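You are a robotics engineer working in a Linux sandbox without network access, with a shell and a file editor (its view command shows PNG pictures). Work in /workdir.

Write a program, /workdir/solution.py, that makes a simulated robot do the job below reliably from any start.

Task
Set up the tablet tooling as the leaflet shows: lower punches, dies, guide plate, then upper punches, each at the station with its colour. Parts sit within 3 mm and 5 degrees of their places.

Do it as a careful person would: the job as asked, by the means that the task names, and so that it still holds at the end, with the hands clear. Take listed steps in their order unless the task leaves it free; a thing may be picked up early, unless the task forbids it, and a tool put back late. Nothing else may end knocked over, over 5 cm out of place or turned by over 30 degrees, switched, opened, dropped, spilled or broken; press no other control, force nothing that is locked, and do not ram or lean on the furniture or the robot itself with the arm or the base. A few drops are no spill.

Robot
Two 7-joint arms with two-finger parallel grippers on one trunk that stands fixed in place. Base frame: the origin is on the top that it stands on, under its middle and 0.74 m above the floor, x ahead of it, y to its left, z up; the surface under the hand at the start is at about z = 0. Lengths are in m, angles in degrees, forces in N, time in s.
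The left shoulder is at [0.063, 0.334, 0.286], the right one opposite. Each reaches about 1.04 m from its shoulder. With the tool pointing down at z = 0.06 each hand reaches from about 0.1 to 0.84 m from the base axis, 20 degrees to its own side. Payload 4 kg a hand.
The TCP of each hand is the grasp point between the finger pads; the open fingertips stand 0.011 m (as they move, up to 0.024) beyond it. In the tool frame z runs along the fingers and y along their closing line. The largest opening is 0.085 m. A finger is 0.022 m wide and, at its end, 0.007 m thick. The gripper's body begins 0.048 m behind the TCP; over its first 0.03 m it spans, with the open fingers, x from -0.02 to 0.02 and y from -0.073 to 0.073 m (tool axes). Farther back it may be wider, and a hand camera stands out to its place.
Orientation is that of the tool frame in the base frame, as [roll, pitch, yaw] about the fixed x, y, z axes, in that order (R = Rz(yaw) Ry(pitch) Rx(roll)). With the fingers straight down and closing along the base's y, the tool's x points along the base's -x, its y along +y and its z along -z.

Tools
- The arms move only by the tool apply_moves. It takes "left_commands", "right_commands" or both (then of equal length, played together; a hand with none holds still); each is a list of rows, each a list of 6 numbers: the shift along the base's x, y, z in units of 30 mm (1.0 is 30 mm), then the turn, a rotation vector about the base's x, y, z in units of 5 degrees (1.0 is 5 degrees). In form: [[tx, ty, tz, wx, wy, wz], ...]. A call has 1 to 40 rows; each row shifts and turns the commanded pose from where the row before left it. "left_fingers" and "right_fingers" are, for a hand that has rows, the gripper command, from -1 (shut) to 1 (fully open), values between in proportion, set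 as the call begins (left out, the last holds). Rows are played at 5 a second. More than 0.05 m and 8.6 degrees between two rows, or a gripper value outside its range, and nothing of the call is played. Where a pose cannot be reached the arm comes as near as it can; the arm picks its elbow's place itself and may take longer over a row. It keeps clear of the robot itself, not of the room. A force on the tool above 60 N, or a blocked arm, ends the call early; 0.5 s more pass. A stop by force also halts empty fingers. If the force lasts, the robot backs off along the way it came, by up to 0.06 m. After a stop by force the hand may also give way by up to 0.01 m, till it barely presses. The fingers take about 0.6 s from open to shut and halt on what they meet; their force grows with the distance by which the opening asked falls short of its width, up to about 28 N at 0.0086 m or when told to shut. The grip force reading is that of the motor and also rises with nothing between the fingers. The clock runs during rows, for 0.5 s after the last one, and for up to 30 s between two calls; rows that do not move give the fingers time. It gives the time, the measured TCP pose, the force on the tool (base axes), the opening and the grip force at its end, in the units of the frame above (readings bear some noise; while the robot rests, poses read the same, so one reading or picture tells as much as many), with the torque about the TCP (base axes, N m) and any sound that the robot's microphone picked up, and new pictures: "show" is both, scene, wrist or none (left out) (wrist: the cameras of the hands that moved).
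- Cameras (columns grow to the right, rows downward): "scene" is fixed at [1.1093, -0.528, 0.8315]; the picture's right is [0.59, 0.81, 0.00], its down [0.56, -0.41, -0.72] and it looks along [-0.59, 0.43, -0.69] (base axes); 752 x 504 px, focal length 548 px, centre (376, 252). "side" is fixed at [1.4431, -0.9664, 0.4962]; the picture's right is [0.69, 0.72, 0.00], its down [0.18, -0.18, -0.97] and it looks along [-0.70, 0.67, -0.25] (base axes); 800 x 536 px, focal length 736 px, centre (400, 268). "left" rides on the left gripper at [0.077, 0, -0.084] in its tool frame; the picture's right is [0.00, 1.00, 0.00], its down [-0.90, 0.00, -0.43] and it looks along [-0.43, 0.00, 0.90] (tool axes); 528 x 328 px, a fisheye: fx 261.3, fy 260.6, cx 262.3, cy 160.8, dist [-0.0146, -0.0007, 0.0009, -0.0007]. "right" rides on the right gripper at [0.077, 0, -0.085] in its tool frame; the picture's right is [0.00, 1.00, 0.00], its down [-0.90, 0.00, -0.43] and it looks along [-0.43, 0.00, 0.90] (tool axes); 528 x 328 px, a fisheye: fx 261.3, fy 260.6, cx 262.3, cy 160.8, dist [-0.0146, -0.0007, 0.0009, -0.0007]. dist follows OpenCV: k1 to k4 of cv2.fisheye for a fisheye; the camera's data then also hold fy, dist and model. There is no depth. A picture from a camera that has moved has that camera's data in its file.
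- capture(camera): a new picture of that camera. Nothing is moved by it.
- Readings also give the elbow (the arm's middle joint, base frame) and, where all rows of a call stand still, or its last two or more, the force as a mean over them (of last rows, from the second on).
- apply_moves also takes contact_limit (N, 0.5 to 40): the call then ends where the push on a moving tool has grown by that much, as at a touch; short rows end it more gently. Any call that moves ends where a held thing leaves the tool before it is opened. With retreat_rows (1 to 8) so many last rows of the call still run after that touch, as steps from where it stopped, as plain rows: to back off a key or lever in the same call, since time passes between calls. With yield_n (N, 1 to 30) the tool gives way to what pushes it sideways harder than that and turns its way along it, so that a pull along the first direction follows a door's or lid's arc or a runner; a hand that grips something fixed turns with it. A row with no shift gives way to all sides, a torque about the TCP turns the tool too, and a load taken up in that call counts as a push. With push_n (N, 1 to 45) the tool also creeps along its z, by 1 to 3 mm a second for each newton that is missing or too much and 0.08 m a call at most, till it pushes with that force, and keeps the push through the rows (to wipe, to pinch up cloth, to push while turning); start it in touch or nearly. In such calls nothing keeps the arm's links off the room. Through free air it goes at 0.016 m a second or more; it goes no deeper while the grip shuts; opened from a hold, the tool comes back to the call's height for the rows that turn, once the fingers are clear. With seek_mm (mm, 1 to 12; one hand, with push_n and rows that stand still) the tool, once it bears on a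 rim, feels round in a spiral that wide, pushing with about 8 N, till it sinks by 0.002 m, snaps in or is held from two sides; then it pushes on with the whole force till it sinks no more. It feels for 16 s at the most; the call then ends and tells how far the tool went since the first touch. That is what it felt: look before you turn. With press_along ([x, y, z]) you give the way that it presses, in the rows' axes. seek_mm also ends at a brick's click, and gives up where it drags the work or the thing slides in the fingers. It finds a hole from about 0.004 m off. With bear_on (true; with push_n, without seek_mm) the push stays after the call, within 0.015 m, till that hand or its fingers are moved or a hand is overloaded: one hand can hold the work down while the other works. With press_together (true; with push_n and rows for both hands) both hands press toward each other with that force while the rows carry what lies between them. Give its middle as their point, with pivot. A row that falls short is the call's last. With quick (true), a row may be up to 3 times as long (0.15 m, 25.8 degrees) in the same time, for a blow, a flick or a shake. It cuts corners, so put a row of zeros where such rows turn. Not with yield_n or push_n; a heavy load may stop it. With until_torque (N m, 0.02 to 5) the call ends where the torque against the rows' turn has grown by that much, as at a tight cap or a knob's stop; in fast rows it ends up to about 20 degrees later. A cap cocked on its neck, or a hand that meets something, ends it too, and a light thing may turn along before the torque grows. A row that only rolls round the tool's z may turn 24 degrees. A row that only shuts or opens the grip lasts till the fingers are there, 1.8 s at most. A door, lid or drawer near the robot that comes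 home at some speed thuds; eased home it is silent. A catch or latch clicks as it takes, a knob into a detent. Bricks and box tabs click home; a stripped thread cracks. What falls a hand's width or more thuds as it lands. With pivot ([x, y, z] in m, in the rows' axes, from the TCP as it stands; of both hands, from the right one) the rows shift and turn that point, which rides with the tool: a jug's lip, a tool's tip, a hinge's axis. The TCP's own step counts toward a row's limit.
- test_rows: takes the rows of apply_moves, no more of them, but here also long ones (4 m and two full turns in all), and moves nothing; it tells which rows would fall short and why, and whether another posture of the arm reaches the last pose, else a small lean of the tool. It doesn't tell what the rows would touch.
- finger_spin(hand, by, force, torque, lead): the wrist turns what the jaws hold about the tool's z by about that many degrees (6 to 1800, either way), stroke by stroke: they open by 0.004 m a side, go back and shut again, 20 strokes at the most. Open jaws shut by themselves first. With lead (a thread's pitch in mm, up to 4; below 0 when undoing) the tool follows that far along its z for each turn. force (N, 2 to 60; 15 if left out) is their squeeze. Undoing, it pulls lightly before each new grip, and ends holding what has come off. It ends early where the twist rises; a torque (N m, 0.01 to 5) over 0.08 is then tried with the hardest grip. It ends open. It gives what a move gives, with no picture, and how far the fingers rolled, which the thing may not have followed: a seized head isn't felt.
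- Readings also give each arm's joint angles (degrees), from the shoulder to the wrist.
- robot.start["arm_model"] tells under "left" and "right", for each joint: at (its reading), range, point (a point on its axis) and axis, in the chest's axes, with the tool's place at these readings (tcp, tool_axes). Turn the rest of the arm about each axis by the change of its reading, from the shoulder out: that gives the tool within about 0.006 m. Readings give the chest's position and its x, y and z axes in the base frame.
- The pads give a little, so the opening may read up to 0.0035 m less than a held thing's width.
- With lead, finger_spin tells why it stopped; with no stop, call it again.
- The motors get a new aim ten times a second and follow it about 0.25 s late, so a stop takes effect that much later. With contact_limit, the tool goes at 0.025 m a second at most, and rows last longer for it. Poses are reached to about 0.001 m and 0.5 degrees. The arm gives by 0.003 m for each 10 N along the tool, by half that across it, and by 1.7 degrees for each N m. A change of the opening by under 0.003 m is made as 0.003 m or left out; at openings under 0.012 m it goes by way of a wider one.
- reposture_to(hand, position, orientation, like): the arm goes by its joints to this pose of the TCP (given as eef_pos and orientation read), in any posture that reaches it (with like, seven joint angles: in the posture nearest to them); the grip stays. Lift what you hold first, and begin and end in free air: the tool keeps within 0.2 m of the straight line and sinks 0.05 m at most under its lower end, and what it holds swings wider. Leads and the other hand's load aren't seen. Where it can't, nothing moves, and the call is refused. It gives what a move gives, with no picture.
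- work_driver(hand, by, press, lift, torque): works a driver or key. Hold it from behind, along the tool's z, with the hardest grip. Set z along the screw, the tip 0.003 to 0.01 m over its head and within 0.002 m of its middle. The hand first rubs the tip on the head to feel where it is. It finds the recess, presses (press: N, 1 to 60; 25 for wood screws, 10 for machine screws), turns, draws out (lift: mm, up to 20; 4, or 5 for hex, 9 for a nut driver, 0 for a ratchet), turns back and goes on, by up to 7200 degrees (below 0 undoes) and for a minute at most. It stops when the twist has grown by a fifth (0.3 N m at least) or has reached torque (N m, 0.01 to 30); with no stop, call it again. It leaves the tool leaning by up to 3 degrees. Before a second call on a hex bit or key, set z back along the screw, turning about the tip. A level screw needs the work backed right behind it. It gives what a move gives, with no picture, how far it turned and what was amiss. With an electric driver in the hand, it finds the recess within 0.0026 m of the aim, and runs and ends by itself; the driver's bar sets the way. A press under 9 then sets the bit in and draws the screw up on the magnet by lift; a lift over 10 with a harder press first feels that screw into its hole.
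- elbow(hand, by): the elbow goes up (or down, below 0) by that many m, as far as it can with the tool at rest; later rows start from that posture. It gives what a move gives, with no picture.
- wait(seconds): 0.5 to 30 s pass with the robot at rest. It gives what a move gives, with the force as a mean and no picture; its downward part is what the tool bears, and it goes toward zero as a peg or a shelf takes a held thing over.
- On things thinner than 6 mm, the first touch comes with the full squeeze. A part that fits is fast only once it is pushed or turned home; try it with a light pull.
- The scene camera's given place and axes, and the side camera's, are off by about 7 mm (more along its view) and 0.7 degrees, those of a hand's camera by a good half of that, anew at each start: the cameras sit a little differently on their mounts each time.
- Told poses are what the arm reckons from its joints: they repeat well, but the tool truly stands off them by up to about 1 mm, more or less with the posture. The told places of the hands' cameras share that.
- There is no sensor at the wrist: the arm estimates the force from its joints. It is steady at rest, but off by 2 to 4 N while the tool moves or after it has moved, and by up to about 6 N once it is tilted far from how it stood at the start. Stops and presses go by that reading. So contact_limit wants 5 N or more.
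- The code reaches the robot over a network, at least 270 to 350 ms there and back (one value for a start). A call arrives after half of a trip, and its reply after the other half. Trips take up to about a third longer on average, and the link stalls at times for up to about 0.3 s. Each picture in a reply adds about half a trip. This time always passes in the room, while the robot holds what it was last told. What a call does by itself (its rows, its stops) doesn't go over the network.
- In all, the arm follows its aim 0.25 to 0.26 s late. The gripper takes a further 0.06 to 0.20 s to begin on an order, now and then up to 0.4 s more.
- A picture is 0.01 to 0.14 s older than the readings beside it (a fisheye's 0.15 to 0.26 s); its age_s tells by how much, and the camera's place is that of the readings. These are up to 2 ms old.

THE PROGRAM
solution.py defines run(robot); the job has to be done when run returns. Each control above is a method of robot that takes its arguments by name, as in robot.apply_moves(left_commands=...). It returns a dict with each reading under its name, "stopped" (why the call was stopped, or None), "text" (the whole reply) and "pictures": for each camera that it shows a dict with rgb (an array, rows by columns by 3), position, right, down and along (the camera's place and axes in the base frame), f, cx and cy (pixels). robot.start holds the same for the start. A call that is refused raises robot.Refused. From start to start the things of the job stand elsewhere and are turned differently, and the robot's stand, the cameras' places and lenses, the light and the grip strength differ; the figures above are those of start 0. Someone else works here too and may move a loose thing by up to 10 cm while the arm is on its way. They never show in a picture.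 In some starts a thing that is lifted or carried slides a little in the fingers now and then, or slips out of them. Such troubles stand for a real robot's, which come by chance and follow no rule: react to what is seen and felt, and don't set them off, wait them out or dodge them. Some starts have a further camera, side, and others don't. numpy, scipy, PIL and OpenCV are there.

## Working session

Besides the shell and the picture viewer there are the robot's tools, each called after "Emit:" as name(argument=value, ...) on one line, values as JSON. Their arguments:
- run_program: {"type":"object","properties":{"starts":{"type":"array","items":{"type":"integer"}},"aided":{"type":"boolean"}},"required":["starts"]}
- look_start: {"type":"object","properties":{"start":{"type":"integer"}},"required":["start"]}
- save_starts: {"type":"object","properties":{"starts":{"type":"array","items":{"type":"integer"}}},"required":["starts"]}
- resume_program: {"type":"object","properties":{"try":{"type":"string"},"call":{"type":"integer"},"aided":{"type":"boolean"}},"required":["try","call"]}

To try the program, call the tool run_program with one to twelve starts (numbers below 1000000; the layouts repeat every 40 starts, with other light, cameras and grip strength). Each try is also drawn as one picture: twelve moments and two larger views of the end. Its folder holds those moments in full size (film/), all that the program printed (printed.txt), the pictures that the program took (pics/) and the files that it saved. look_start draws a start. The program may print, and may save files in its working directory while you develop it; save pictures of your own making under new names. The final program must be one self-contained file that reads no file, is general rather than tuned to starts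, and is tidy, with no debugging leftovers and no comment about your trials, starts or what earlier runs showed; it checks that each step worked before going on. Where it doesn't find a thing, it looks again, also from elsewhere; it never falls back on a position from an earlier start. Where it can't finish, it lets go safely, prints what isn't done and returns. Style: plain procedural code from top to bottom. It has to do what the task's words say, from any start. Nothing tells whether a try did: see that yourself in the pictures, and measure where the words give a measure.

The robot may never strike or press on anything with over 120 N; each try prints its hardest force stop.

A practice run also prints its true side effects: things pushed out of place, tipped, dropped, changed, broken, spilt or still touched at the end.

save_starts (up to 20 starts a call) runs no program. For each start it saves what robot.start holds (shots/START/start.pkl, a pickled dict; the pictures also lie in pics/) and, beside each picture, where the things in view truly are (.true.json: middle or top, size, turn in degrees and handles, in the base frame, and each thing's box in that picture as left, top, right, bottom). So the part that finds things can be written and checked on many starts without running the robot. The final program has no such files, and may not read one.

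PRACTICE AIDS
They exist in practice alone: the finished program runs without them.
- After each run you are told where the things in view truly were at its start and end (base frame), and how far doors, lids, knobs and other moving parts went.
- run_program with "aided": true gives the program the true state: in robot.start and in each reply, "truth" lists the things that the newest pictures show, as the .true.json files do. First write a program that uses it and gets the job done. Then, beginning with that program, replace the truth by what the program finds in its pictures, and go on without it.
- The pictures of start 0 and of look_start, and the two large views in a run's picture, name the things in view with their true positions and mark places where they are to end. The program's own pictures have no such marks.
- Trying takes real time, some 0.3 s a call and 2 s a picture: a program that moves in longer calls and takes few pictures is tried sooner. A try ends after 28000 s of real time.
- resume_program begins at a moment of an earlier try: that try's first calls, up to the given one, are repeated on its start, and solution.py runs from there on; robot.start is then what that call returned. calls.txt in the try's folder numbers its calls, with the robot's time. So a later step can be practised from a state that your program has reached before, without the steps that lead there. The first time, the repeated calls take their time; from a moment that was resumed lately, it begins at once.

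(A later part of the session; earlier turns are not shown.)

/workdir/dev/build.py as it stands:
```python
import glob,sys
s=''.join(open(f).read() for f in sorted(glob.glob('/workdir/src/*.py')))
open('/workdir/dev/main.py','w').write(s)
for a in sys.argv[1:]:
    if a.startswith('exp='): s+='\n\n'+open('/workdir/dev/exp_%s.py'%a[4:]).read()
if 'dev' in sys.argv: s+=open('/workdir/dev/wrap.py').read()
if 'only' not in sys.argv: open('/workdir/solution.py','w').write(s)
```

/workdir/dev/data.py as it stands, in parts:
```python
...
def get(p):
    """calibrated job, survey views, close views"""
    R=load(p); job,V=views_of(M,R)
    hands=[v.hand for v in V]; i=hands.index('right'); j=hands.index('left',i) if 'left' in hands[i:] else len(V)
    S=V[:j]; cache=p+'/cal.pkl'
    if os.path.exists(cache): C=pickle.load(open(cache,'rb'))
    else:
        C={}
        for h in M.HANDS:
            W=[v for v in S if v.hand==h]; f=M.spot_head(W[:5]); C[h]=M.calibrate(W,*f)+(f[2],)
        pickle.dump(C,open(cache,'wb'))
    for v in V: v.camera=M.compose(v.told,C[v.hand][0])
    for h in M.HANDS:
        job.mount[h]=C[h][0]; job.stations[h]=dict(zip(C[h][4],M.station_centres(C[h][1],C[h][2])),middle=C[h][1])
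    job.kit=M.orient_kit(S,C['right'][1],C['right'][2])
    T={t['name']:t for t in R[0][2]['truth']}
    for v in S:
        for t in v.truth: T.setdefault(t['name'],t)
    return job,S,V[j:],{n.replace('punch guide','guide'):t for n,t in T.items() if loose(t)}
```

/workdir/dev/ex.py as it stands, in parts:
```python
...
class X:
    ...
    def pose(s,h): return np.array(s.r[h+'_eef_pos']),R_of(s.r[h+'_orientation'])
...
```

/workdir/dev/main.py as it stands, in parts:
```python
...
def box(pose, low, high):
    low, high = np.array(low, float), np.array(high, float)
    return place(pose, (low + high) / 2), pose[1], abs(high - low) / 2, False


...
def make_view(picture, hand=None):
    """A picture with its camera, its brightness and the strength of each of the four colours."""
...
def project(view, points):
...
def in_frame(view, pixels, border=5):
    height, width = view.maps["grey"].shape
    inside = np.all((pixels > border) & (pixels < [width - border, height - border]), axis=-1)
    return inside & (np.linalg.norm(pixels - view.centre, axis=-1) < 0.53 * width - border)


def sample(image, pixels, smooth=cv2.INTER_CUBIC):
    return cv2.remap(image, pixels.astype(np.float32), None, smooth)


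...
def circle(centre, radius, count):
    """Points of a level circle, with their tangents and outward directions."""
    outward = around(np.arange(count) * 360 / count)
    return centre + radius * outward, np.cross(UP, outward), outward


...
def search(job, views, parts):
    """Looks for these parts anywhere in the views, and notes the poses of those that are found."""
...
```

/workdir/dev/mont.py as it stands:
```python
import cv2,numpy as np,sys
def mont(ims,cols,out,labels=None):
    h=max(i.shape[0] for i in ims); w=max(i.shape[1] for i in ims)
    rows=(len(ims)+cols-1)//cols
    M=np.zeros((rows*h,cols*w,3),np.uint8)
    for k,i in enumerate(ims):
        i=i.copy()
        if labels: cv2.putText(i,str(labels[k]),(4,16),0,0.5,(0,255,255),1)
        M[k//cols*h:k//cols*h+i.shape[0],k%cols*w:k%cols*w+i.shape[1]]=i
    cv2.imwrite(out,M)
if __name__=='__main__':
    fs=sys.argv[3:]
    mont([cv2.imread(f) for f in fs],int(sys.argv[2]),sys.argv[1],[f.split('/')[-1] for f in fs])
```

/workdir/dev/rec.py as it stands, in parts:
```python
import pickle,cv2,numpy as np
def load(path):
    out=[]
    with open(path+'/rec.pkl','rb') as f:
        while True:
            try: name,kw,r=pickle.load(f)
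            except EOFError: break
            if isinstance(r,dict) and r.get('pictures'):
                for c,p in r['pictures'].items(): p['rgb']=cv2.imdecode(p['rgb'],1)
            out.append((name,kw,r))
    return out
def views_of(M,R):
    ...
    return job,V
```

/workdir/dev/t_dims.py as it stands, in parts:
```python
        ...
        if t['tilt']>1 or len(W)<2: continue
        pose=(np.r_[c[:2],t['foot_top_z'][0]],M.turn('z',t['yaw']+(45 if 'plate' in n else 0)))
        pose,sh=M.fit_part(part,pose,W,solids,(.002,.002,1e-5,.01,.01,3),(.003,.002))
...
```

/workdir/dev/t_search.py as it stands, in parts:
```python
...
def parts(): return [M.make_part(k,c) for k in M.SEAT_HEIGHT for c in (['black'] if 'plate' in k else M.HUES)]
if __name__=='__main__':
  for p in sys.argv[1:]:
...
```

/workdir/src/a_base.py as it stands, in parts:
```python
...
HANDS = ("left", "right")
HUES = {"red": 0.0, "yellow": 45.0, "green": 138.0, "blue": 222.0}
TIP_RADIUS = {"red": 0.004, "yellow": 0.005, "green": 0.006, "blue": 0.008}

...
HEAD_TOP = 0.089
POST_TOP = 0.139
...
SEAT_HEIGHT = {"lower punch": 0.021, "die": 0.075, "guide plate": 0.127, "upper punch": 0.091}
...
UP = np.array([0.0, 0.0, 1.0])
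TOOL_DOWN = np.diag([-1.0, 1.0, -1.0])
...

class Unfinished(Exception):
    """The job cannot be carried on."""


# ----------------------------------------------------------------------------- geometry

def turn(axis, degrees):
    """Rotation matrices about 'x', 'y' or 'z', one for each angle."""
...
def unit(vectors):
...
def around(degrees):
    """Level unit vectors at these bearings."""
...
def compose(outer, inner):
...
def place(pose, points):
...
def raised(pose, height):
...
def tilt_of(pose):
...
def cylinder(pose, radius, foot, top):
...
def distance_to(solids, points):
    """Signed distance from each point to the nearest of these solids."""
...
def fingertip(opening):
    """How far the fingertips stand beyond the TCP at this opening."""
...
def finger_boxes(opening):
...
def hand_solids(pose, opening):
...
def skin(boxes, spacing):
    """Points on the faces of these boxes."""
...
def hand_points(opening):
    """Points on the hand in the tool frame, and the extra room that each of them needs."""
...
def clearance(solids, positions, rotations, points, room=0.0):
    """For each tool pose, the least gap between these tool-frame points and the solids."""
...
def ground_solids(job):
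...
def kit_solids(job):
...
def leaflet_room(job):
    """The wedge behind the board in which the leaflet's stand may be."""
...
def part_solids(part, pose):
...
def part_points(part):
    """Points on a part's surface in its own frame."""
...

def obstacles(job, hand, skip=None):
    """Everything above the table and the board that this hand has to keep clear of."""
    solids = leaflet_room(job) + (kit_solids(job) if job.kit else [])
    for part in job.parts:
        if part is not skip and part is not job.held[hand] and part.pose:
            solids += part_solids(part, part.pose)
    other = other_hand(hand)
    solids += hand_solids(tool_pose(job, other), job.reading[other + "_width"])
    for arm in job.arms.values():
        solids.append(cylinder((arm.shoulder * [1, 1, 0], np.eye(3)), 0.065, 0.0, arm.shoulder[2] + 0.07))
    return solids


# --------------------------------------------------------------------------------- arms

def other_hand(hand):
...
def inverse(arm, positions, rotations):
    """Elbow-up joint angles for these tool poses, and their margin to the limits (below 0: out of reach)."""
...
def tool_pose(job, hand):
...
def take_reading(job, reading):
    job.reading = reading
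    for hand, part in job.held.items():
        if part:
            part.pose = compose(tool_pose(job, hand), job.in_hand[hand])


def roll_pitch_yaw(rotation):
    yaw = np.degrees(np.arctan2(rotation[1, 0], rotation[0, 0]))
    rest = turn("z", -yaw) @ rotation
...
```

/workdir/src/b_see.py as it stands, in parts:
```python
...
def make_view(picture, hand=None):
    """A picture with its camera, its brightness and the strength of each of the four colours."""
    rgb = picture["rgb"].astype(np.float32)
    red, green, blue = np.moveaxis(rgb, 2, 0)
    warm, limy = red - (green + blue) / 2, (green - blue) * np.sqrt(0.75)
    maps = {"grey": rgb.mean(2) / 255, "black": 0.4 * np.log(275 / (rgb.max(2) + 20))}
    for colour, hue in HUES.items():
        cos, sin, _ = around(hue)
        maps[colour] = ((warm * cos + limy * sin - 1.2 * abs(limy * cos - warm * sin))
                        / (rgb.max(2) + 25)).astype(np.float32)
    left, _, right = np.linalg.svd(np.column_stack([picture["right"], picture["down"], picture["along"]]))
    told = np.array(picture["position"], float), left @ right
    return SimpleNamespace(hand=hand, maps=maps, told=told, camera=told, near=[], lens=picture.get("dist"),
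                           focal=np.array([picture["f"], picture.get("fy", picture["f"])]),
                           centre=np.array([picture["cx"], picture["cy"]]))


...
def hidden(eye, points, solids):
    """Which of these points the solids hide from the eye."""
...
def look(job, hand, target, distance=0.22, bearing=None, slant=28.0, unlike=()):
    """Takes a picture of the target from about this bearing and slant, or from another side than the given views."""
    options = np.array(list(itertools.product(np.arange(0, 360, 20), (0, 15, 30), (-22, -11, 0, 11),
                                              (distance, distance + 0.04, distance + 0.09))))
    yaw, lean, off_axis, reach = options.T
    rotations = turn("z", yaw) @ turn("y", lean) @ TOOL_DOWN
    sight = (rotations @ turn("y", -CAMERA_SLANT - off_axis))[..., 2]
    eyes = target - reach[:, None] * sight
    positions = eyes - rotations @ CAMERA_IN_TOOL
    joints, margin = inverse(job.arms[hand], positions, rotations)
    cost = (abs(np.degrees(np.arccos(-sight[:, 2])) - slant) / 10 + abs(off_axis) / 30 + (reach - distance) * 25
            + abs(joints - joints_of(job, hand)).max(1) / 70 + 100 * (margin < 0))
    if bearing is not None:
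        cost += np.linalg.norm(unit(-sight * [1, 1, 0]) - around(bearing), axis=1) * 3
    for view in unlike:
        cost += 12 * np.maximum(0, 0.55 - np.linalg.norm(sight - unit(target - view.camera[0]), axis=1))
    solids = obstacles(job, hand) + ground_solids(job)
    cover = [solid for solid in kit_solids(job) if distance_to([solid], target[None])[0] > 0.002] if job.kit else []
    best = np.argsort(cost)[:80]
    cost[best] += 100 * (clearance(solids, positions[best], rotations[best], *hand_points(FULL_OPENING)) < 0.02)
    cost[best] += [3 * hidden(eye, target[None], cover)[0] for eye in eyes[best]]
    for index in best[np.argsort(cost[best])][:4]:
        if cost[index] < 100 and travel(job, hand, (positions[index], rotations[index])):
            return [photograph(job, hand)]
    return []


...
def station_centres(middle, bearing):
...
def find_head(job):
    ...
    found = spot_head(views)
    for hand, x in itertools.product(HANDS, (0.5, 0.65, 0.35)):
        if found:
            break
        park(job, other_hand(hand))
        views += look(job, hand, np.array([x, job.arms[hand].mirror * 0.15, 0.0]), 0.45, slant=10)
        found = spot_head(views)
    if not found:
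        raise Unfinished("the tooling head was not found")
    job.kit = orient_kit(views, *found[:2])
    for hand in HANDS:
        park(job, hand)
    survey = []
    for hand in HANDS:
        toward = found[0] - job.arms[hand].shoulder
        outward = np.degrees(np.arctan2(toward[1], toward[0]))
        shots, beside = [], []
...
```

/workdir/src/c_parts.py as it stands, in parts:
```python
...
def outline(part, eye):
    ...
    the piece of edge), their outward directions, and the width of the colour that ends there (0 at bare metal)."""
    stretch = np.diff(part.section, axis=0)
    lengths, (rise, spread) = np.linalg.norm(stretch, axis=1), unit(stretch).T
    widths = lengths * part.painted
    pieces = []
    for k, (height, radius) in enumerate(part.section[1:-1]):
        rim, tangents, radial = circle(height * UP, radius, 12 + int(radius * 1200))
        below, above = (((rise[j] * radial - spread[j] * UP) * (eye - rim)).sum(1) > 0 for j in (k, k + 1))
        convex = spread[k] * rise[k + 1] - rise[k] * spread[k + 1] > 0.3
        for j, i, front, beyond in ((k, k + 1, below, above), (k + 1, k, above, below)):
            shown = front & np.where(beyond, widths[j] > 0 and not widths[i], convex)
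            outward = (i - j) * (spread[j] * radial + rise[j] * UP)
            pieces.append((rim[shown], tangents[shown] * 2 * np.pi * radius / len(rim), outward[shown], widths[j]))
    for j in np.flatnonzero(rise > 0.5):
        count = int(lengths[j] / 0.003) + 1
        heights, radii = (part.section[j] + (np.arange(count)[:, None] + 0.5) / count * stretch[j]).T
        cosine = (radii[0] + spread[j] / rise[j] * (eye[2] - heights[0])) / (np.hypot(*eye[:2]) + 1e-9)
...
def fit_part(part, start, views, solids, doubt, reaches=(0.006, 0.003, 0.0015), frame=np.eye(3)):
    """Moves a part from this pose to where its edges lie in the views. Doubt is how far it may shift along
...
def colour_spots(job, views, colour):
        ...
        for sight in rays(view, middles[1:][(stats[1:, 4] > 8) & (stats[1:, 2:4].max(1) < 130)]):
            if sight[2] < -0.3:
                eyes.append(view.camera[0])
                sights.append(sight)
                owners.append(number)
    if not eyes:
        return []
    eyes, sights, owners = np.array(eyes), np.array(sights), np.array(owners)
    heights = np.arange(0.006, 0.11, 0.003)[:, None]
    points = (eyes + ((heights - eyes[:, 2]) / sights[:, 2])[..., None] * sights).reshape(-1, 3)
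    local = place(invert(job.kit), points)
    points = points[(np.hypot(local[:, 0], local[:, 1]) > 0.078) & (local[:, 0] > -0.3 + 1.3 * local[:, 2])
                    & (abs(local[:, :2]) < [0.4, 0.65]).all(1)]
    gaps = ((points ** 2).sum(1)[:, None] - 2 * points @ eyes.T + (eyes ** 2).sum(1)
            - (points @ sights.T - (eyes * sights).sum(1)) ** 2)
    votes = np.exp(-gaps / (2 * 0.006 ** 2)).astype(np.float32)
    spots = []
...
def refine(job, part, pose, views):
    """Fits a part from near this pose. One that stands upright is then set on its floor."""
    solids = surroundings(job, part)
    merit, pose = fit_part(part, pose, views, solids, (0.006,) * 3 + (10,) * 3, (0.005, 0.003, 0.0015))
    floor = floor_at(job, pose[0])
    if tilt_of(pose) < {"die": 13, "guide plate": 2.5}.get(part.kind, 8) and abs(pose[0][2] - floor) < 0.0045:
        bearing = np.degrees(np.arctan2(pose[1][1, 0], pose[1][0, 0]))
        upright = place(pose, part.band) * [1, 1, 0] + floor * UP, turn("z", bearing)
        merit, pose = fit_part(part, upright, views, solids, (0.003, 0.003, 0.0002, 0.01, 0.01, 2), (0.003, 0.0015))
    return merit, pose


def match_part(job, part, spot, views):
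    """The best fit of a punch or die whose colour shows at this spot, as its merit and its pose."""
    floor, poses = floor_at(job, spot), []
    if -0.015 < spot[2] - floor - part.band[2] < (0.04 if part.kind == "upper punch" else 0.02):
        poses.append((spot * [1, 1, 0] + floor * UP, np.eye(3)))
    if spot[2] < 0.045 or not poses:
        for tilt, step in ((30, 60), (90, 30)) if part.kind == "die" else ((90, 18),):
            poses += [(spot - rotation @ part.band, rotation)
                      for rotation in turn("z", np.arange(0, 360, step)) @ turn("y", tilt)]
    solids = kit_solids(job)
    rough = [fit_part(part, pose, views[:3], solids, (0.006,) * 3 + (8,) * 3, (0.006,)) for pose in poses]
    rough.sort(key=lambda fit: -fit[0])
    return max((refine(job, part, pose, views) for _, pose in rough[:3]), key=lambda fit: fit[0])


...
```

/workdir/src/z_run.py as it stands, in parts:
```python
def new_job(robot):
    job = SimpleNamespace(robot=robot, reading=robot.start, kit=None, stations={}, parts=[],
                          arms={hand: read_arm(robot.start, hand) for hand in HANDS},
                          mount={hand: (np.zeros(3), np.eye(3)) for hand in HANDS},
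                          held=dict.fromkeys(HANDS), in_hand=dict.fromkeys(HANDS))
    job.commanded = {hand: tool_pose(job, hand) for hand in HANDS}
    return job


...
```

View /workdir/v/s.png

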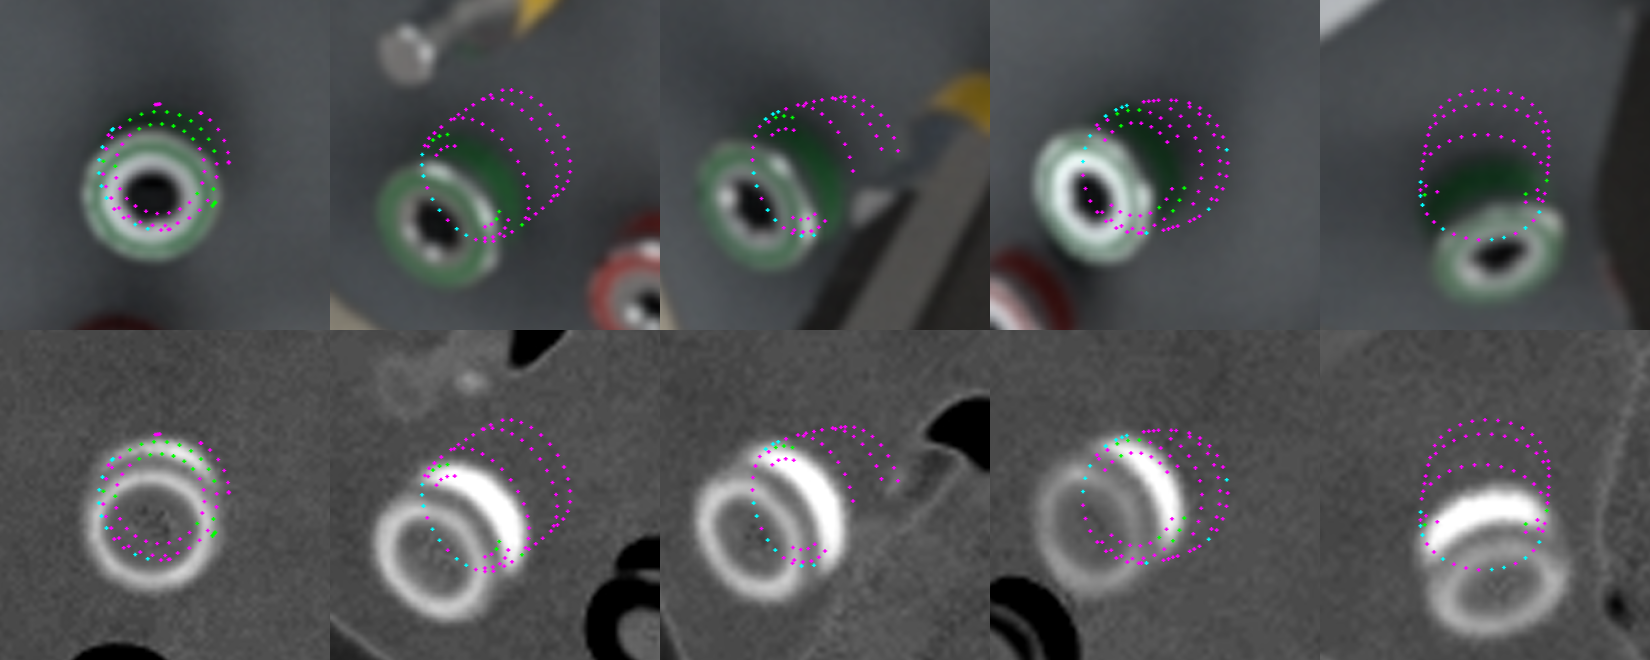

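```bash
cd /workdir && python3 - <<'EOF'
p='/workdir/src/a_base.py'; s=open(p).read()
s=s.replace('''HUES = {"red": 0.0, "yellow": 45.0, "green": 138.0, "blue": 222.0}
''','''HUES = {"red": 1.5, "yellow": 45.0, "green": 132.0, "blue": 224.0}
VIVIDNESS = {"red": 1.0, "yellow": 1.0, "green": 0.62, "blue": 0.85}
''')
open(p,'w').write(s)
p='/workdir/src/b_see.py'; s=open(p).read()
s=s.replace("/ (rgb.max(2) + 25)).astype(np.float32)","/ (rgb.max(2) + 25) / VIVIDNESS[colour]).astype(np.float32)")
open(p,'w').write(s)
p='/workdir/src/c_parts.py'; s=open(p).read()
s=s.replace("heights = np.arange(0.006, 0.11, 0.003)[:, None]","heights = np.arange(-0.009, 0.11, 0.003)[:, None]")
s=s.replace("if -0.015 < spot[2] - floor - part.band[2] <","if -0.03 < spot[2] - floor - part.band[2] <")
s=s.replace('''    if spot[2] < 0.045 or not poses:
''','''    if spot[2] < 0.045:
        spot = np.maximum(spot, [-9, -9, 0.015 if part.kind == "die" else floor + 0.008])
''')
s=s.replace("for _, pose in rough[:3]), key=lambda fit: fit[0])","for _, pose in rough[:3]), key=lambda fit: fit[0], default=(0.0, None))")
open(p,'w').write(s)
EOF
python3 dev/build.py only; cd dev; rm ../runs/00*/cal.pkl; ls -d ../runs/00[78]* | xargs -P2 -n6 python3 t_search.py
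```

```text
7_start0 28s 0.74(red lower punch t90 [-1.7  0.2  0.7] 2) 0.71 0.59 0.67 0.73 0.66(yellow die t31 [-1.2  2.  -1.1] 4) 0.74 0.74 0.68 0.62(red upper punch t87 [-0.3 -0.7 -1.9] -1) 0.70 0.70 0.71
_start22 35s 0.64 0.67(yellow lower punch t90 [-0.  -0.4  1.3] -1) 0.56 0.65 0.74 0.63 0.76 0.76 0.70 0.75(red upper punch t98 [-0.1 -1.1  0.3] 0) 0.68 0.65 0.64
7_start7 37s 0.71 0.69 0.67 0.72 0.75 0.73 0.82 0.81 0.72 0.58(red upper punch t87 [ 0.5  0.2 -0.5] 2) 0.71 0.71 0.73
_start23 38s 0.67(red lower punch t90 [-2.1 -1.1  0.4] 4) 0.63 0.60(green lower punch t90 [-2.2 -1.1  0.5] 5) 0.59 0.67 0.69 0.70 0.71 0.65 0.69(red upper punch t90 [ 0.1 -1.   0.1] 1) 0.68 0.69 0.75
_start31 20s 0.73 0.72 0.75 0.72(blue lower punch t90 [-0.7 -0.7 -0.1] 2) 0.85 0.75 0.82 0.81 0.70 0.76 0.67 0.70 0.71
_start36 27s 0.70 0.67 0.64 0.70 0.76 0.65 0.73 0.78 0.69 0.73(red upper punch t87 [-0.2 -0.2  0.2] 0) 0.72(yellow upper punch t98 [ 0.7 -0.2  0.4] 1) 0.75 0.75
_start39 44s 0.66 0.61 0.60 0.67 0.75 0.72 0.74 0.77 0.79 0.71 0.73 0.70 0.72
8_start9 29s 0.71 0.66 0.65(green lower punch t90 [ 0.1 -1.4  0.1] 2) 0.70(blue lower punch t90 [ 0.4 -1.6  0.1] 1) 0.77 0.75 0.82 0.78 0.61 0.64(red upper punch t87 [ 0.3 -0.7 -0.9] -1) 0.74 0.62 0.68Traceback (most recent call last):
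  File "/workdir/dev/t_search.py", line 6, in <module>
    job,S,C,T=get(p); job.parts=parts(); t0=time.time(); M.search(job,S,job.parts); out=[]
                                                         ~~~~~~~~^^^^^^^^^^^^^^^^^
  File "/workdir/dev/main.py", line 874, in search
    merit, pose = match_part(job, part, spot, near)
                  ~~~~~~~~~~^^^^^^^^^^^^^^^^^^^^^^^
  File "/workdir/dev/main.py", line 849, in match_part
    rough = [fit_part(part, pose, views[:3], solids, (0.006,) * 3 + (8,) * 3, (0.006,)) for pose in poses]
             ~~~~~~~~^^^^^^^^^^^^^^^^^^^^^^^^^^^^^^^^^^^^^^^^^^^^^^^^^^^^^^^^^^^^^^^^^^
  File "/workdir/dev/main.py", line 770, in fit_part
    return merit_of([trace(part, moved(change), view, solids, 0.002) for view in views]), moved(change)
                     ~~~~~^^^^^^^^^^^^^^^^^^^^^^^^^^^^^^^^^^^^^^^^^^
  File "/workdir/dev/main.py", line 726, in trace
    offsets_here, strength = find_edges(view.maps[image], pixels, normals, np.clip(reach * scale, 1.5, 12), signed)
                             ~~~~~~~~~~^^^^^^^^^^^^^^^^^^^^^^^^^^^^^^^^^^^^^^^^^^^^^^^^^^^^^^^^^^^^^^^^^^^^^^^^^^^^
  File "/workdir/dev/main.py", line 469, in find_edges
    profile = sample(image, pixels[:, None] + steps[:, None] * normals[:, None])
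  File "/workdir/dev/main.py", line 432, in sample
    return cv2.remap(image, pixels.astype(np.float32), None, smooth)
           ~~~~~~~~~^^^^^^^^^^^^^^^^^^^^^^^^^^^^^^^^^^^^^^^^^^^^^^^^
cv2.error: OpenCV(4.12.0) /io/opencv/modules/imgproc/src/imgwarp.cpp:1703: error: (-215:Assertion failed) !_map1.empty() in function 'remap'
```

```bash
cd /workdir/dev; cat > /tmp/d.py <<'EOF'
import sys; sys.path.insert(0,'/workdir/dev')
from data import *
from t_search import parts
job,S,C,T=get('../runs/008_start1'); job.parts=parts()
o=M.outline
def ol(part,eye):
    r=o(part,eye)
    if not len(r[0]): print(part.name,eye)
    return r
M.outline=ol
try: M.search(job,S,job.parts)
except Exception as e: print(str(e)[:50])
EOF
python3 /tmp/d.py
```

```text
red lower punch [0.   0.   0.28]
OpenCV(4.12.0) /io/opencv/modules/imgproc/src/imgw
```

```bash
cd /workdir && python3 - <<'EOF'
p='/workdir/src/c_parts.py'; s=open(p).read()
s=s.replace("spread[k + 1] > 0.3","spread[k + 1] > 0.01")
open(p,'w').write(s)
p='/workdir/src/b_see.py'; s=open(p).read()
s=s.replace('''    return cv2.remap(image, pixels.astype(np.float32), None, smooth)
''','''    return cv2.remap(image, pixels.astype(np.float32), None, smooth) if pixels.size else pixels[..., 0]
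''')
s=s.replace('''    cover = [solid for solid in kit_solids(job) if distance_to([solid], target[None])[0] > 0.002] if job.kit else []
''','''    cover = (kit_solids(job) if job.kit else []) + other_hand_solids(job, hand)
    cover = [solid for solid in cover if distance_to([solid], target[None])[0] > 0.002]
''')
s=s.replace("cost[best] += [3 * hidden(eye, target[None], cover)[0] for eye in eyes[best]]","cost[best] += [4 * hidden(eye, patch, cover).mean() for eye in eyes[best]]")
s=s.replace("    best = np.argsort(cost)[:80]\n","    patch = target + 0.01 * around(np.arange(0, 360, 60))\n    best = np.argsort(cost)[:160]\n")
open(p,'w').write(s)
p='/workdir/src/a_base.py'; s=open(p).read()
old=s[s.index("def obstacles(job"):s.index("# --------------------------------------------------------------------------------- arms")]
new='''def other_hand_solids(job, hand):
    other = other_hand(hand)
    return hand_solids(tool_pose(job, other), job.reading[other + "_width"])


def standing_solids(job, skip=None):
    """Everything but the hands that stands above the table and the board."""
    solids = leaflet_room(job) + (kit_solids(job) if job.kit else [])
    for part in job.parts:
        if part is not skip and part.pose:
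            solids += part_solids(part, part.pose)
    for arm in job.arms.values():
        solids.append(cylinder((arm.shoulder * [1, 1, 0], np.eye(3)), 0.065, 0.0, arm.shoulder[2] + 0.07))
    return solids


def obstacles(job, hand):
    """Everything that this hand and its load have to keep clear of as things stand."""
    return standing_solids(job, job.held[hand]) + other_hand_solids(job, hand) + ground_solids(job)


'''
s=s.replace(old,new).replace("obstacles(job, hand) + ground_solids(job)","obstacles(job, hand)")
s=s.replace('''class Unfinished(Exception):
    """The job cannot be carried on."""
''','''class Unfinished(Exception):
    """The job cannot be carried on."""


class Mishap(Exception):
    """An attempt went wrong, and another may be made."""
''')
s=s.replace('''        if part:
            part.pose = compose(tool_pose(job, hand), job.in_hand[hand])
''','''        if part:
            part.pose = compose(tool_pose(job, hand), job.in_hand[hand])
            if "held thing left" in (reading["stopped"] or "") or reading[hand + "_width"] < job.grip_width[hand] - 0.004:
                job.held[hand], job.commanded[hand] = None, tool_pose(job, hand)
                raise Mishap("it slipped out of the fingers")
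''')
open(p,'w').write(s)
p='/workdir/src/b_see.py'; s=open(p).read()
s=s.replace("obstacles(job, hand) + ground_solids(job)","obstacles(job, hand)")
open(p,'w').write(s)
EOF
cat > src/d_plan.py <<'EOF'
# ----------------------------------------------------------------------------- planning

SPINS = np.arange(0, 360, 10)
RELEASE_ROOM = 0.008


def make_grip(lean, width, height, bite, cost):
    """A way to hold a part: the tool leans from its axis about the closing line, and the fingertips
    reach by bite beyond the axis at this height. Its hold is the tool's pose in the part's frame."""
    rotation = turn("y", lean) @ TOOL_DOWN
    return SimpleNamespace(width=width, cost=cost, hold=(height * UP + (bite - fingertip(width)) * rotation[:, 2], rotation))


def top_grips(part):
    width, depth = {"lower punch": (2 * part.bulk[-1, 0], 0.015), "die": (0.03, 0.0095),
                    "guide plate": (0.032, 0.017), "upper punch": (0.025, 0.018)}[part.kind]
    return [make_grip(lean, width, part.length - depth + 0.00008 * abs(lean), 0.0, abs(lean) / 9)
            for lean in (0, 8, -8, 15, -15, 22, -22, 30, -30, 38, -38)]


def side_grips(part, at_ends=False):
    """Grips across a punch or die: those that leave its top free for the other hand, or those at its ends."""
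    heights = {"lower punch": ((0.022, 0.015, 0.03), (0.008, 0.038, 0.063)), "die": ((0.009,), (0.015,)),
               "upper punch": ((0.047, 0.038, 0.056, 0.03, 0.063), (0.07, 0.09, 0.098, 0.008, 0.002))}[part.kind][at_ends]
    grips = []
    for (rank, height), lean, bite in itertools.product(enumerate(heights), (0, 14, -14, 28, -28), (0.007, 0.004)):
        width = 2 * max(radius for radius, foot, top in part.bulk if foot - 0.009 < height < top + 0.009)
        cost = 0.4 * rank + abs(lean) / 10 + (0.007 - bite) * 300
        grips += [make_grip(side * 90 + lean, width, height, bite - 0.00015 * abs(lean), cost) for side in (-1, 1)]
    return grips


def hold_poses(pose, hold, spins):
    """Tool poses that have this hold on a part at this pose, turned about its axis."""
    turned = pose[1] @ turn("z", spins)
    return pose[0] + turned @ hold[0], turned @ hold[1]


def way_out(rotations):
    """The most upward direction in which the fingers slide off what lies between them."""
    closing = rotations[..., 1]
    return unit(UP - closing[..., 2:] * closing)


def rate(job, hand, poses, width, opening, solids, rise):
    """What it costs to grip or let go at each of these tool poses and to rise from there; infinite where it cannot be."""
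    positions, rotations = poses
    joints, margins = inverse(job.arms[hand], np.stack([positions, positions + rise * UP,
                                                        positions + rise * way_out(rotations)]), rotations)
    margin = margins.min(0) - 99 * (abs(joints - joints[0]).max((0, 2)) > 60)
    able = margin > 0
    costs = np.full(len(positions), np.inf)
    if able.any():
        (points, room), shut = hand_points(opening), skin(finger_boxes(width), 0.006)
        points, room = np.vstack([points, shut]), np.r_[room, np.zeros(len(shut))]
        able[able] = clearance(ground_solids(job), positions[able], rotations[able], points[room < 0.005]) > 0.0012
        gaps = clearance(solids, positions[able], rotations[able], points, room)
        costs[able] = (np.where(gaps > 0.001, (0.008 - gaps).clip(0) ** 2 * 1.2e5, np.inf)
                       + (12 - margin[able]).clip(0) / 5 + abs(joints[0, able, 4:]).max(1) / 200)
    return costs


def seat_of(job, hand, part):
    """Where this arm reckons a part's place on the head to be."""
    stations = job.stations[hand]
    toward = stations["red"] - stations["middle"]
    return (stations.get(part.colour, stations["middle"]) * [1, 1, 0] + SEAT_HEIGHT[part.kind] * UP,
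            turn("z", np.degrees(np.arctan2(toward[1], toward[0]))))


def hover_height(part):
    """How far above its seat a part is brought before it is lowered."""
    return (0.205 if part.kind == "upper punch" else POST_TOP + 0.016) - SEAT_HEIGHT[part.kind]


def rate_seat(job, hand, part, hold, width, spins):
    """Rates seating a part with this hold. Gives the costs and how far above its seat it has to be let go."""
    seat = seat_of(job, hand, part)
    drop = max(0.0, HEAD_TOP + 0.002 - place(compose(seat, hold), skin(finger_boxes(width), 1))[:, 2].min())
    solids = [solid for solid in standing_solids(job, part) if abs(solid[0][2] + solid[2][2] - HEAD_TOP) > 1e-6]
    poses = hold_poses(raised(seat, drop), hold, spins)
    return rate(job, hand, poses, width, width + RELEASE_ROOM, solids, hover_height(part) - drop), drop


def choose_grasp(job, part, pose, hands, grips, solids, to_seat, across=None):
    """The cheapest grasp on a part at this pose, or None. With to_seat it must also serve to seat the part;
    across is the closing line of a hand that holds it already."""
    best = SimpleNamespace(cost=np.inf)
    for grip, hand in itertools.product(sorted(grips, key=lambda grip: grip.cost), hands):
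        if grip.cost + 0.8 > best.cost:
            break
        poses = hold_poses(pose, grip.hold, SPINS)
        extra = grip.cost + (3 * abs(poses[1][..., 1] @ across) if across is not None else 0.0)
        extra = extra + np.where(poses[1][:, 2, 2] < -0.7, 5 * abs(poses[1][:, 2, 1]), np.inf)
        for room, dearer in ((0.022, 0.0), (0.014, 0.6), (0.008, 2.0)):
            useful = extra + dearer + 0.8 < best.cost
            costs = np.full(len(SPINS), np.inf)
            if useful.any():
                costs[useful] = rate(job, hand, (poses[0][useful], poses[1][useful]), grip.width, grip.width + room,
                                     solids, 0.035 if across is not None else 0.12) + extra[useful] + dearer
            if to_seat and costs.min() < best.cost:
                onward = rate_seat(job, hand, part, grip.hold, grip.width, SPINS)[0] if to_seat is True else to_seat
                costs += np.tile(onward.reshape(4, -1).min(0), 4) if part.kind == "guide plate" else onward.min()
            k = np.argmin(costs)
            if costs[k] < best.cost:
                best = SimpleNamespace(cost=costs[k], hand=hand, width=grip.width, opening=grip.width + room,
                                       hold=compose((np.zeros(3), turn("z", SPINS[k])), grip.hold))
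    return best if np.isfinite(best.cost) else None


def plan_for(job, part):
    """How to take a part from where it is: to seat it, to pass it on, or only to shift it to a better place."""
    solids = standing_solids(job, part)
    if tilt_of(part.pose) < 50:
        ways = (("seat", top_grips(part), 0), ("shift", top_grips(part), 20))
    elif part.kind != "guide plate":
        ways = (("pass", side_grips(part), 10), ("shift", side_grips(part, at_ends=True), 20))
    else:
        ways = ()
    for purpose, grips, trouble in ways:
        plan = choose_grasp(job, part, part.pose, HANDS, grips, solids, purpose == "seat")
        if plan:
            plan.purpose, plan.cost = purpose, plan.cost + trouble
            return plan
    return None


EOF
python3 - <<'EOF'
p='/workdir/src/d_plan.py'; s=open(p).read()
old=s[s.index("        for room, dearer in ((0.022"):s.index("            k = np.argmin(costs)")]
new='''        if to_seat:
            onward = rate_seat(job, hand, part, grip.hold, grip.width, SPINS)[0]
            extra += np.tile(onward.reshape(4, -1).min(0), 4) if part.kind == "guide plate" else onward.min()
        for room, dearer in ((0.022, 0.0), (0.014, 0.6), (0.008, 2.0)):
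            useful = extra + dearer < best.cost - 0.3
            if not useful.any():
                break
            costs = np.full(len(SPINS), np.inf)
            costs[useful] = rate(job, hand, (poses[0][useful], poses[1][useful]), grip.width, grip.width + room,
                                 solids, 0.12 if across is None else 0.035) + extra[useful] + dearer
'''
s=s.replace(old,new)
open(p,'w').write(s)
p='/workdir/src/c_parts.py'; s=open(p).read()
s=s.replace('''        merit, pose = fit_part(part, upright, views, solids, (0.003, 0.003, 0.0002, 0.01, 0.01, 2), (0.003, 0.0015))
''','''        merit, pose = fit_part(part, upright, views, solids, (0.003, 0.003, 0.0002, 0.01, 0.01, 2), (0.003, 0.0015))
''')
open(p,'w').write(s)
p='/workdir/src/z_run.py'; s=open(p).read()
s=s.replace("in_hand=dict.fromkeys(HANDS))","in_hand={}, grip_width={})")
open(p,'w').write(s)
EOF
python3 dev/build.py only; cd dev; cat > t_plan.py <<'EOF'
from data import *
from t_search import parts
import json,time
def truth_job(k,flip=1):
    st=pickle.load(open(f'../shots/{k}/start.pkl','rb'))
    class Rb: start=st
    job=M.new_job(Rb); T={}
    for f in glob.glob(f'../shots/{k}/pics/*.true.json'):
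        j=json.load(open(f)); j=j if isinstance(j,list) else j['things']
        for t in j: T[t['name'].replace('punch guide','guide')]=t
    h=T['tooling head']; mid=np.r_[h['centre'][:2],.089]; job.kit=(mid*[1,1,0],M.turn('z',h['yaw']-90))
    for hand in M.HANDS: job.stations[hand]=dict(zip(['red','yellow','green','blue'],M.station_centres(mid,h['yaw']-135)),middle=mid)
    job.parts=parts()
    for q in job.parts:
        t=T.get(q.name)
        if not t: continue
        c=np.array(t['centre'])
        if t['tilt']<1: q.pose=(np.r_[c[:2],t['foot_top_z'][0]],M.turn('z',t['yaw']+45)); continue
        best=None
        for az in ([t['yaw']+90,t['yaw']-90] if t['tilt']>60 else range(0,360,10)):
            R=M.turn('z',az)@M.turn('y',t['tilt']); pose=(c-R[:,2]*q.length/2,R)
            g=np.sort(M.distance_to(M.ground_solids(job)+M.kit_solids(job),M.place(pose,M.part_points(q))))[:20].mean()
            if best is None or g>best[0]: best=(g,pose)
        q.pose=best[1]
    return job
if __name__=='__main__':
  for k in map(int,sys.argv[1:]):
    job=truth_job(k); t0=time.time(); out=[]
    for kind in M.SEAT_HEIGHT:
        while todo:=[q for q in job.parts if q.kind==kind and not q.seated and q.pose]:
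            plans=[M.plan_for(job,q) for q in todo]; i=np.argmin([p.cost if p else 99 for p in plans]); q,p=todo[i],plans[i]
            if not p: out.append(q.name+' NONE')
            else:
                R=q.pose[1]@p.hold[1]; c=p.cost%10 if p.purpose!='seat' else p.cost
                if c>3 or p.purpose!='seat': out.append('%s%s:%s %s %.1f t%.0f h%.0f r%.0f'%(q.colour[0],kind[0],p.purpose,p.hand[0],c,np.degrees(np.arccos(-R[2,2])),M.place(p.hold,M.fingertip(p.width)*M.UP)[2]*1e3,(p.opening-p.width)*1e3))
            q.seated=True; q.pose=M.seat_of(job,'left',q)
    print(k,'%.0fs'%(time.time()-t0),' | '.join(out),flush=True)
EOF
head -c 400 ../shots/0/pics/*scene.true.json; echo; python3 t_plan.py 0 2
```

```text
{"time_s": 0.0, "things": [{"name": "red lower punch", "centre": [0.712, -0.312, 0.01], "size": [0.019, 0.019, 0.07], "yaw": 95.0, "tilt": 90, "foot_top_z": [-0.003, 0.022], "box": [330, 412, 362, 448]}, {"name": "red die", "centre": [0.54, -0.269, 0.02], "size": [0.03, 0.03, 0.022], "yaw": 164.0, "tilt": 0, "foot_top_z": [0.009, 0.031], "box": [305, 336, 322, 355]}, {"name": "red upper punch", "c
0 5s rl:pass r 0.3 t0 h22 r22 | ru:pass l 0.2 t3 h47 r22
2 2s gl:seat r 3.2 t15 h56 r22 | ru:pass l 0.7 t7 h47 r22
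```

```bash
cd /workdir/dev; seq 0 39 | xargs -P2 -n20 python3 t_plan.py | sort -n
```

```text
0 5s rl:pass r 0.3 t0 h22 r22 | ru:pass l 0.2 t3 h47 r22
1 11s ru:shift l 1.8 t20 h98 r8
2 2s gl:seat r 3.2 t15 h56 r22 | ru:pass l 0.7 t7 h47 r22
3 3s ru:pass l 2.1 t10 h47 r22
4 6s ru:pass l 4.5 t23 h62 r22
5 4s ru:pass l 0.7 t3 h47 r22
6 3s ru:pass l 1.0 t10 h47 r22
7 11s gl:seat r 3.1 t22 h57 r22 | ru:pass r 1.4 t15 h30 r22
8 3s ru:pass l 0.7 t0 h47 r22
9 3s gl:pass r 0.9 t0 h22 r22 | bl:pass r 1.6 t14 h23 r22 | ru:pass l 0.3 t3 h47 r22
10 3s ru:pass l 2.1 t10 h47 r22
11 11s ru:pass l 8.3 t37 h38 r22
12 5s 
13 3s ru:pass l 0.7 t3 h47 r22
14 4s yl:seat l 3.2 t22 h57 r22
15 3s ru:pass l 1.7 t3 h47 r22
16 3s 
17 3s ru:pass l 2.1 t10 h47 r22
18 8s ru:shift l 1.3 t0 h98 r22
19 3s ru:pass l 0.2 t3 h47 r22
20 3s bl:pass r 1.6 t14 h21 r22 | ru:pass l 1.7 t11 h47 r22
21 7s yu:pass l 0.2 t3 h47 r22 | ru:pass l 1.7 t27 h63 r8
22 3s rl:seat r 3.1 t15 h56 r22 | gl:seat r 3.2 t15 h56 r22 | yl:pass r 2.8 t14 h21 r22 | ru:pass l 2.3 t8 h63 r22
23 6s gl:pass r 1.6 t14 h21 r22 | rl:pass r 1.6 t14 h21 r22 | ru:pass l 7.7 t28 h63 r22
24 2s gl:pass r 0.4 t0 h22 r22 | ru:pass l 0.4 t3 h47 r22
25 2s gl:pass r 0.7 t0 h22 r22 | ru:pass l 0.3 t4 h47 r22
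26 3s rl:seat r 3.1 t15 h56 r22 | gl:seat r 3.2 t15 h56 r22 | ru:pass l 0.2 t3 h47 r22
27 11s rl:seat r 3.3 t22 h57 r22 | gl:seat r 4.0 t30 h57 r22 | ru:pass l 5.8 t17 h30 r22
28 3s ru:pass l 0.7 t0 h47 r22
29 5s gl:pass r 0.5 t0 h22 r22 | ru:pass l 3.5 t14 h62 r22
30 8s ru:pass l 2.7 t43 h30 r8
31 2s bl:pass r 1.6 t14 h21 r22
32 3s yl:pass r 2.5 t14 h21 r22 | ru:pass l 0.2 t3 h47 r22
33 8s gl:pass r 0.3 t0 h22 r22 | ru:shift l 1.2 t3 h90 r22
34 10s ru:shift l 1.9 t0 h98 r22
35 3s ru:pass l 2.1 t10 h47 r22
36 11s yl:seat l 3.2 t22 h57 r22 | yu:pass l 3.6 t12 h31 r22 | ru:shift l 1.3 t3 h98 r22
37 15s ru:shift l 7.6 t25 h98 r22
38 3s 
39 3s 
```

```bash
cd /workdir/dev
cat > t_top.py <<'EOF'
from t_plan import *
from mont import mont
ims=[];lab=[]
for k in map(int,sys.argv[1:]):
    job=truth_job(k); q=[q for q in job.parts if q.name=='red upper punch'][0]; c=M.place(q.pose,.0475*M.UP)
    st=job.robot.start; best=None
    g=np.stack(np.meshgrid(np.linspace(-.11,.11,330),np.linspace(-.11,.11,330),[0],indexing='ij'),-1)[:,:,0]+c
    top=np.zeros((330,330,3),np.uint8)+40
    for s,col in [([M.box(job.kit,*M.BOARD)],(110,90,80)),(M.kit_solids(job),(230,230,230))]+[(M.part_solids(p,p.pose),{'red':(0,0,255),'green':(0,200,0),'blue':(255,80,0),'yellow':(0,220,220),'black':(150,150,150)}[p.colour]) for p in job.parts if p.pose]:
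        for z in (0.005,c[2],0.1): top[M.distance_to(s,g*[1,1,0]+z*M.UP)<0]=col
    p=M.plan_for(job,q); tool=M.compose(q.pose,p.hold)
    for pt in M.place(tool,M.skin(M.finger_boxes(p.opening),.003)): 
        if pt[2]<.056: cv2.circle(top,(int((pt[1]-c[1]+.11)*1500),int((pt[0]-c[0]+.11)*1500)),1,(255,0,255),-1)
    pic=st['pictures']['left' if M.in_frame(M.make_view(st['pictures']['left']),M.project(M.make_view(st['pictures']['left']),c),25) else 'scene']; v=M.make_view(pic)
    ims+=[top,M.sample(pic['rgb'],M.project(v,g))[...,::-1]]; lab+=['%d %s'%(k,p.purpose),'']
mont(ims,6,'../v/s.png',lab)
EOF
python3 t_top.py 1 4 11 18 21 23 27 30 33 34 36 37
```

```text
Traceback (most recent call last):
  File "/workdir/dev/t_top.py", line 11, in <module>
    p=M.plan_for(job,q); tool=M.compose(q.pose,p.hold)
                                               ^^^^^^
AttributeError: 'NoneType' object has no attribute 'hold'
```

View /workdir/v/s.png

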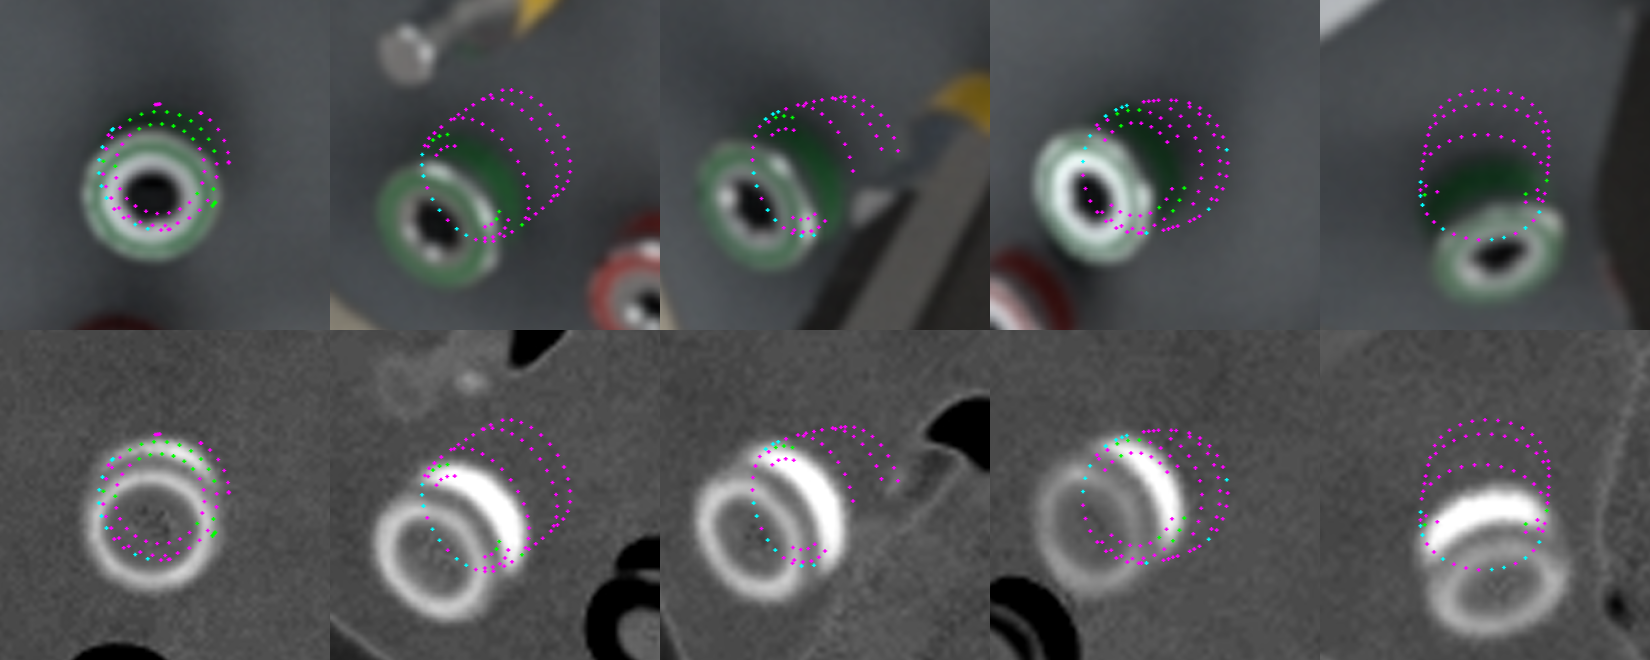

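```bash
cd /workdir/dev; sed -i 's/    p=M.plan_for(job,q); tool=/    job.parts=[q]; p=M.plan_for(job,q); tool=/' t_top.py; python3 t_top.py 1 4 11 18 21 23 27 30 33 34 36 37
```

```text
(no output)
```

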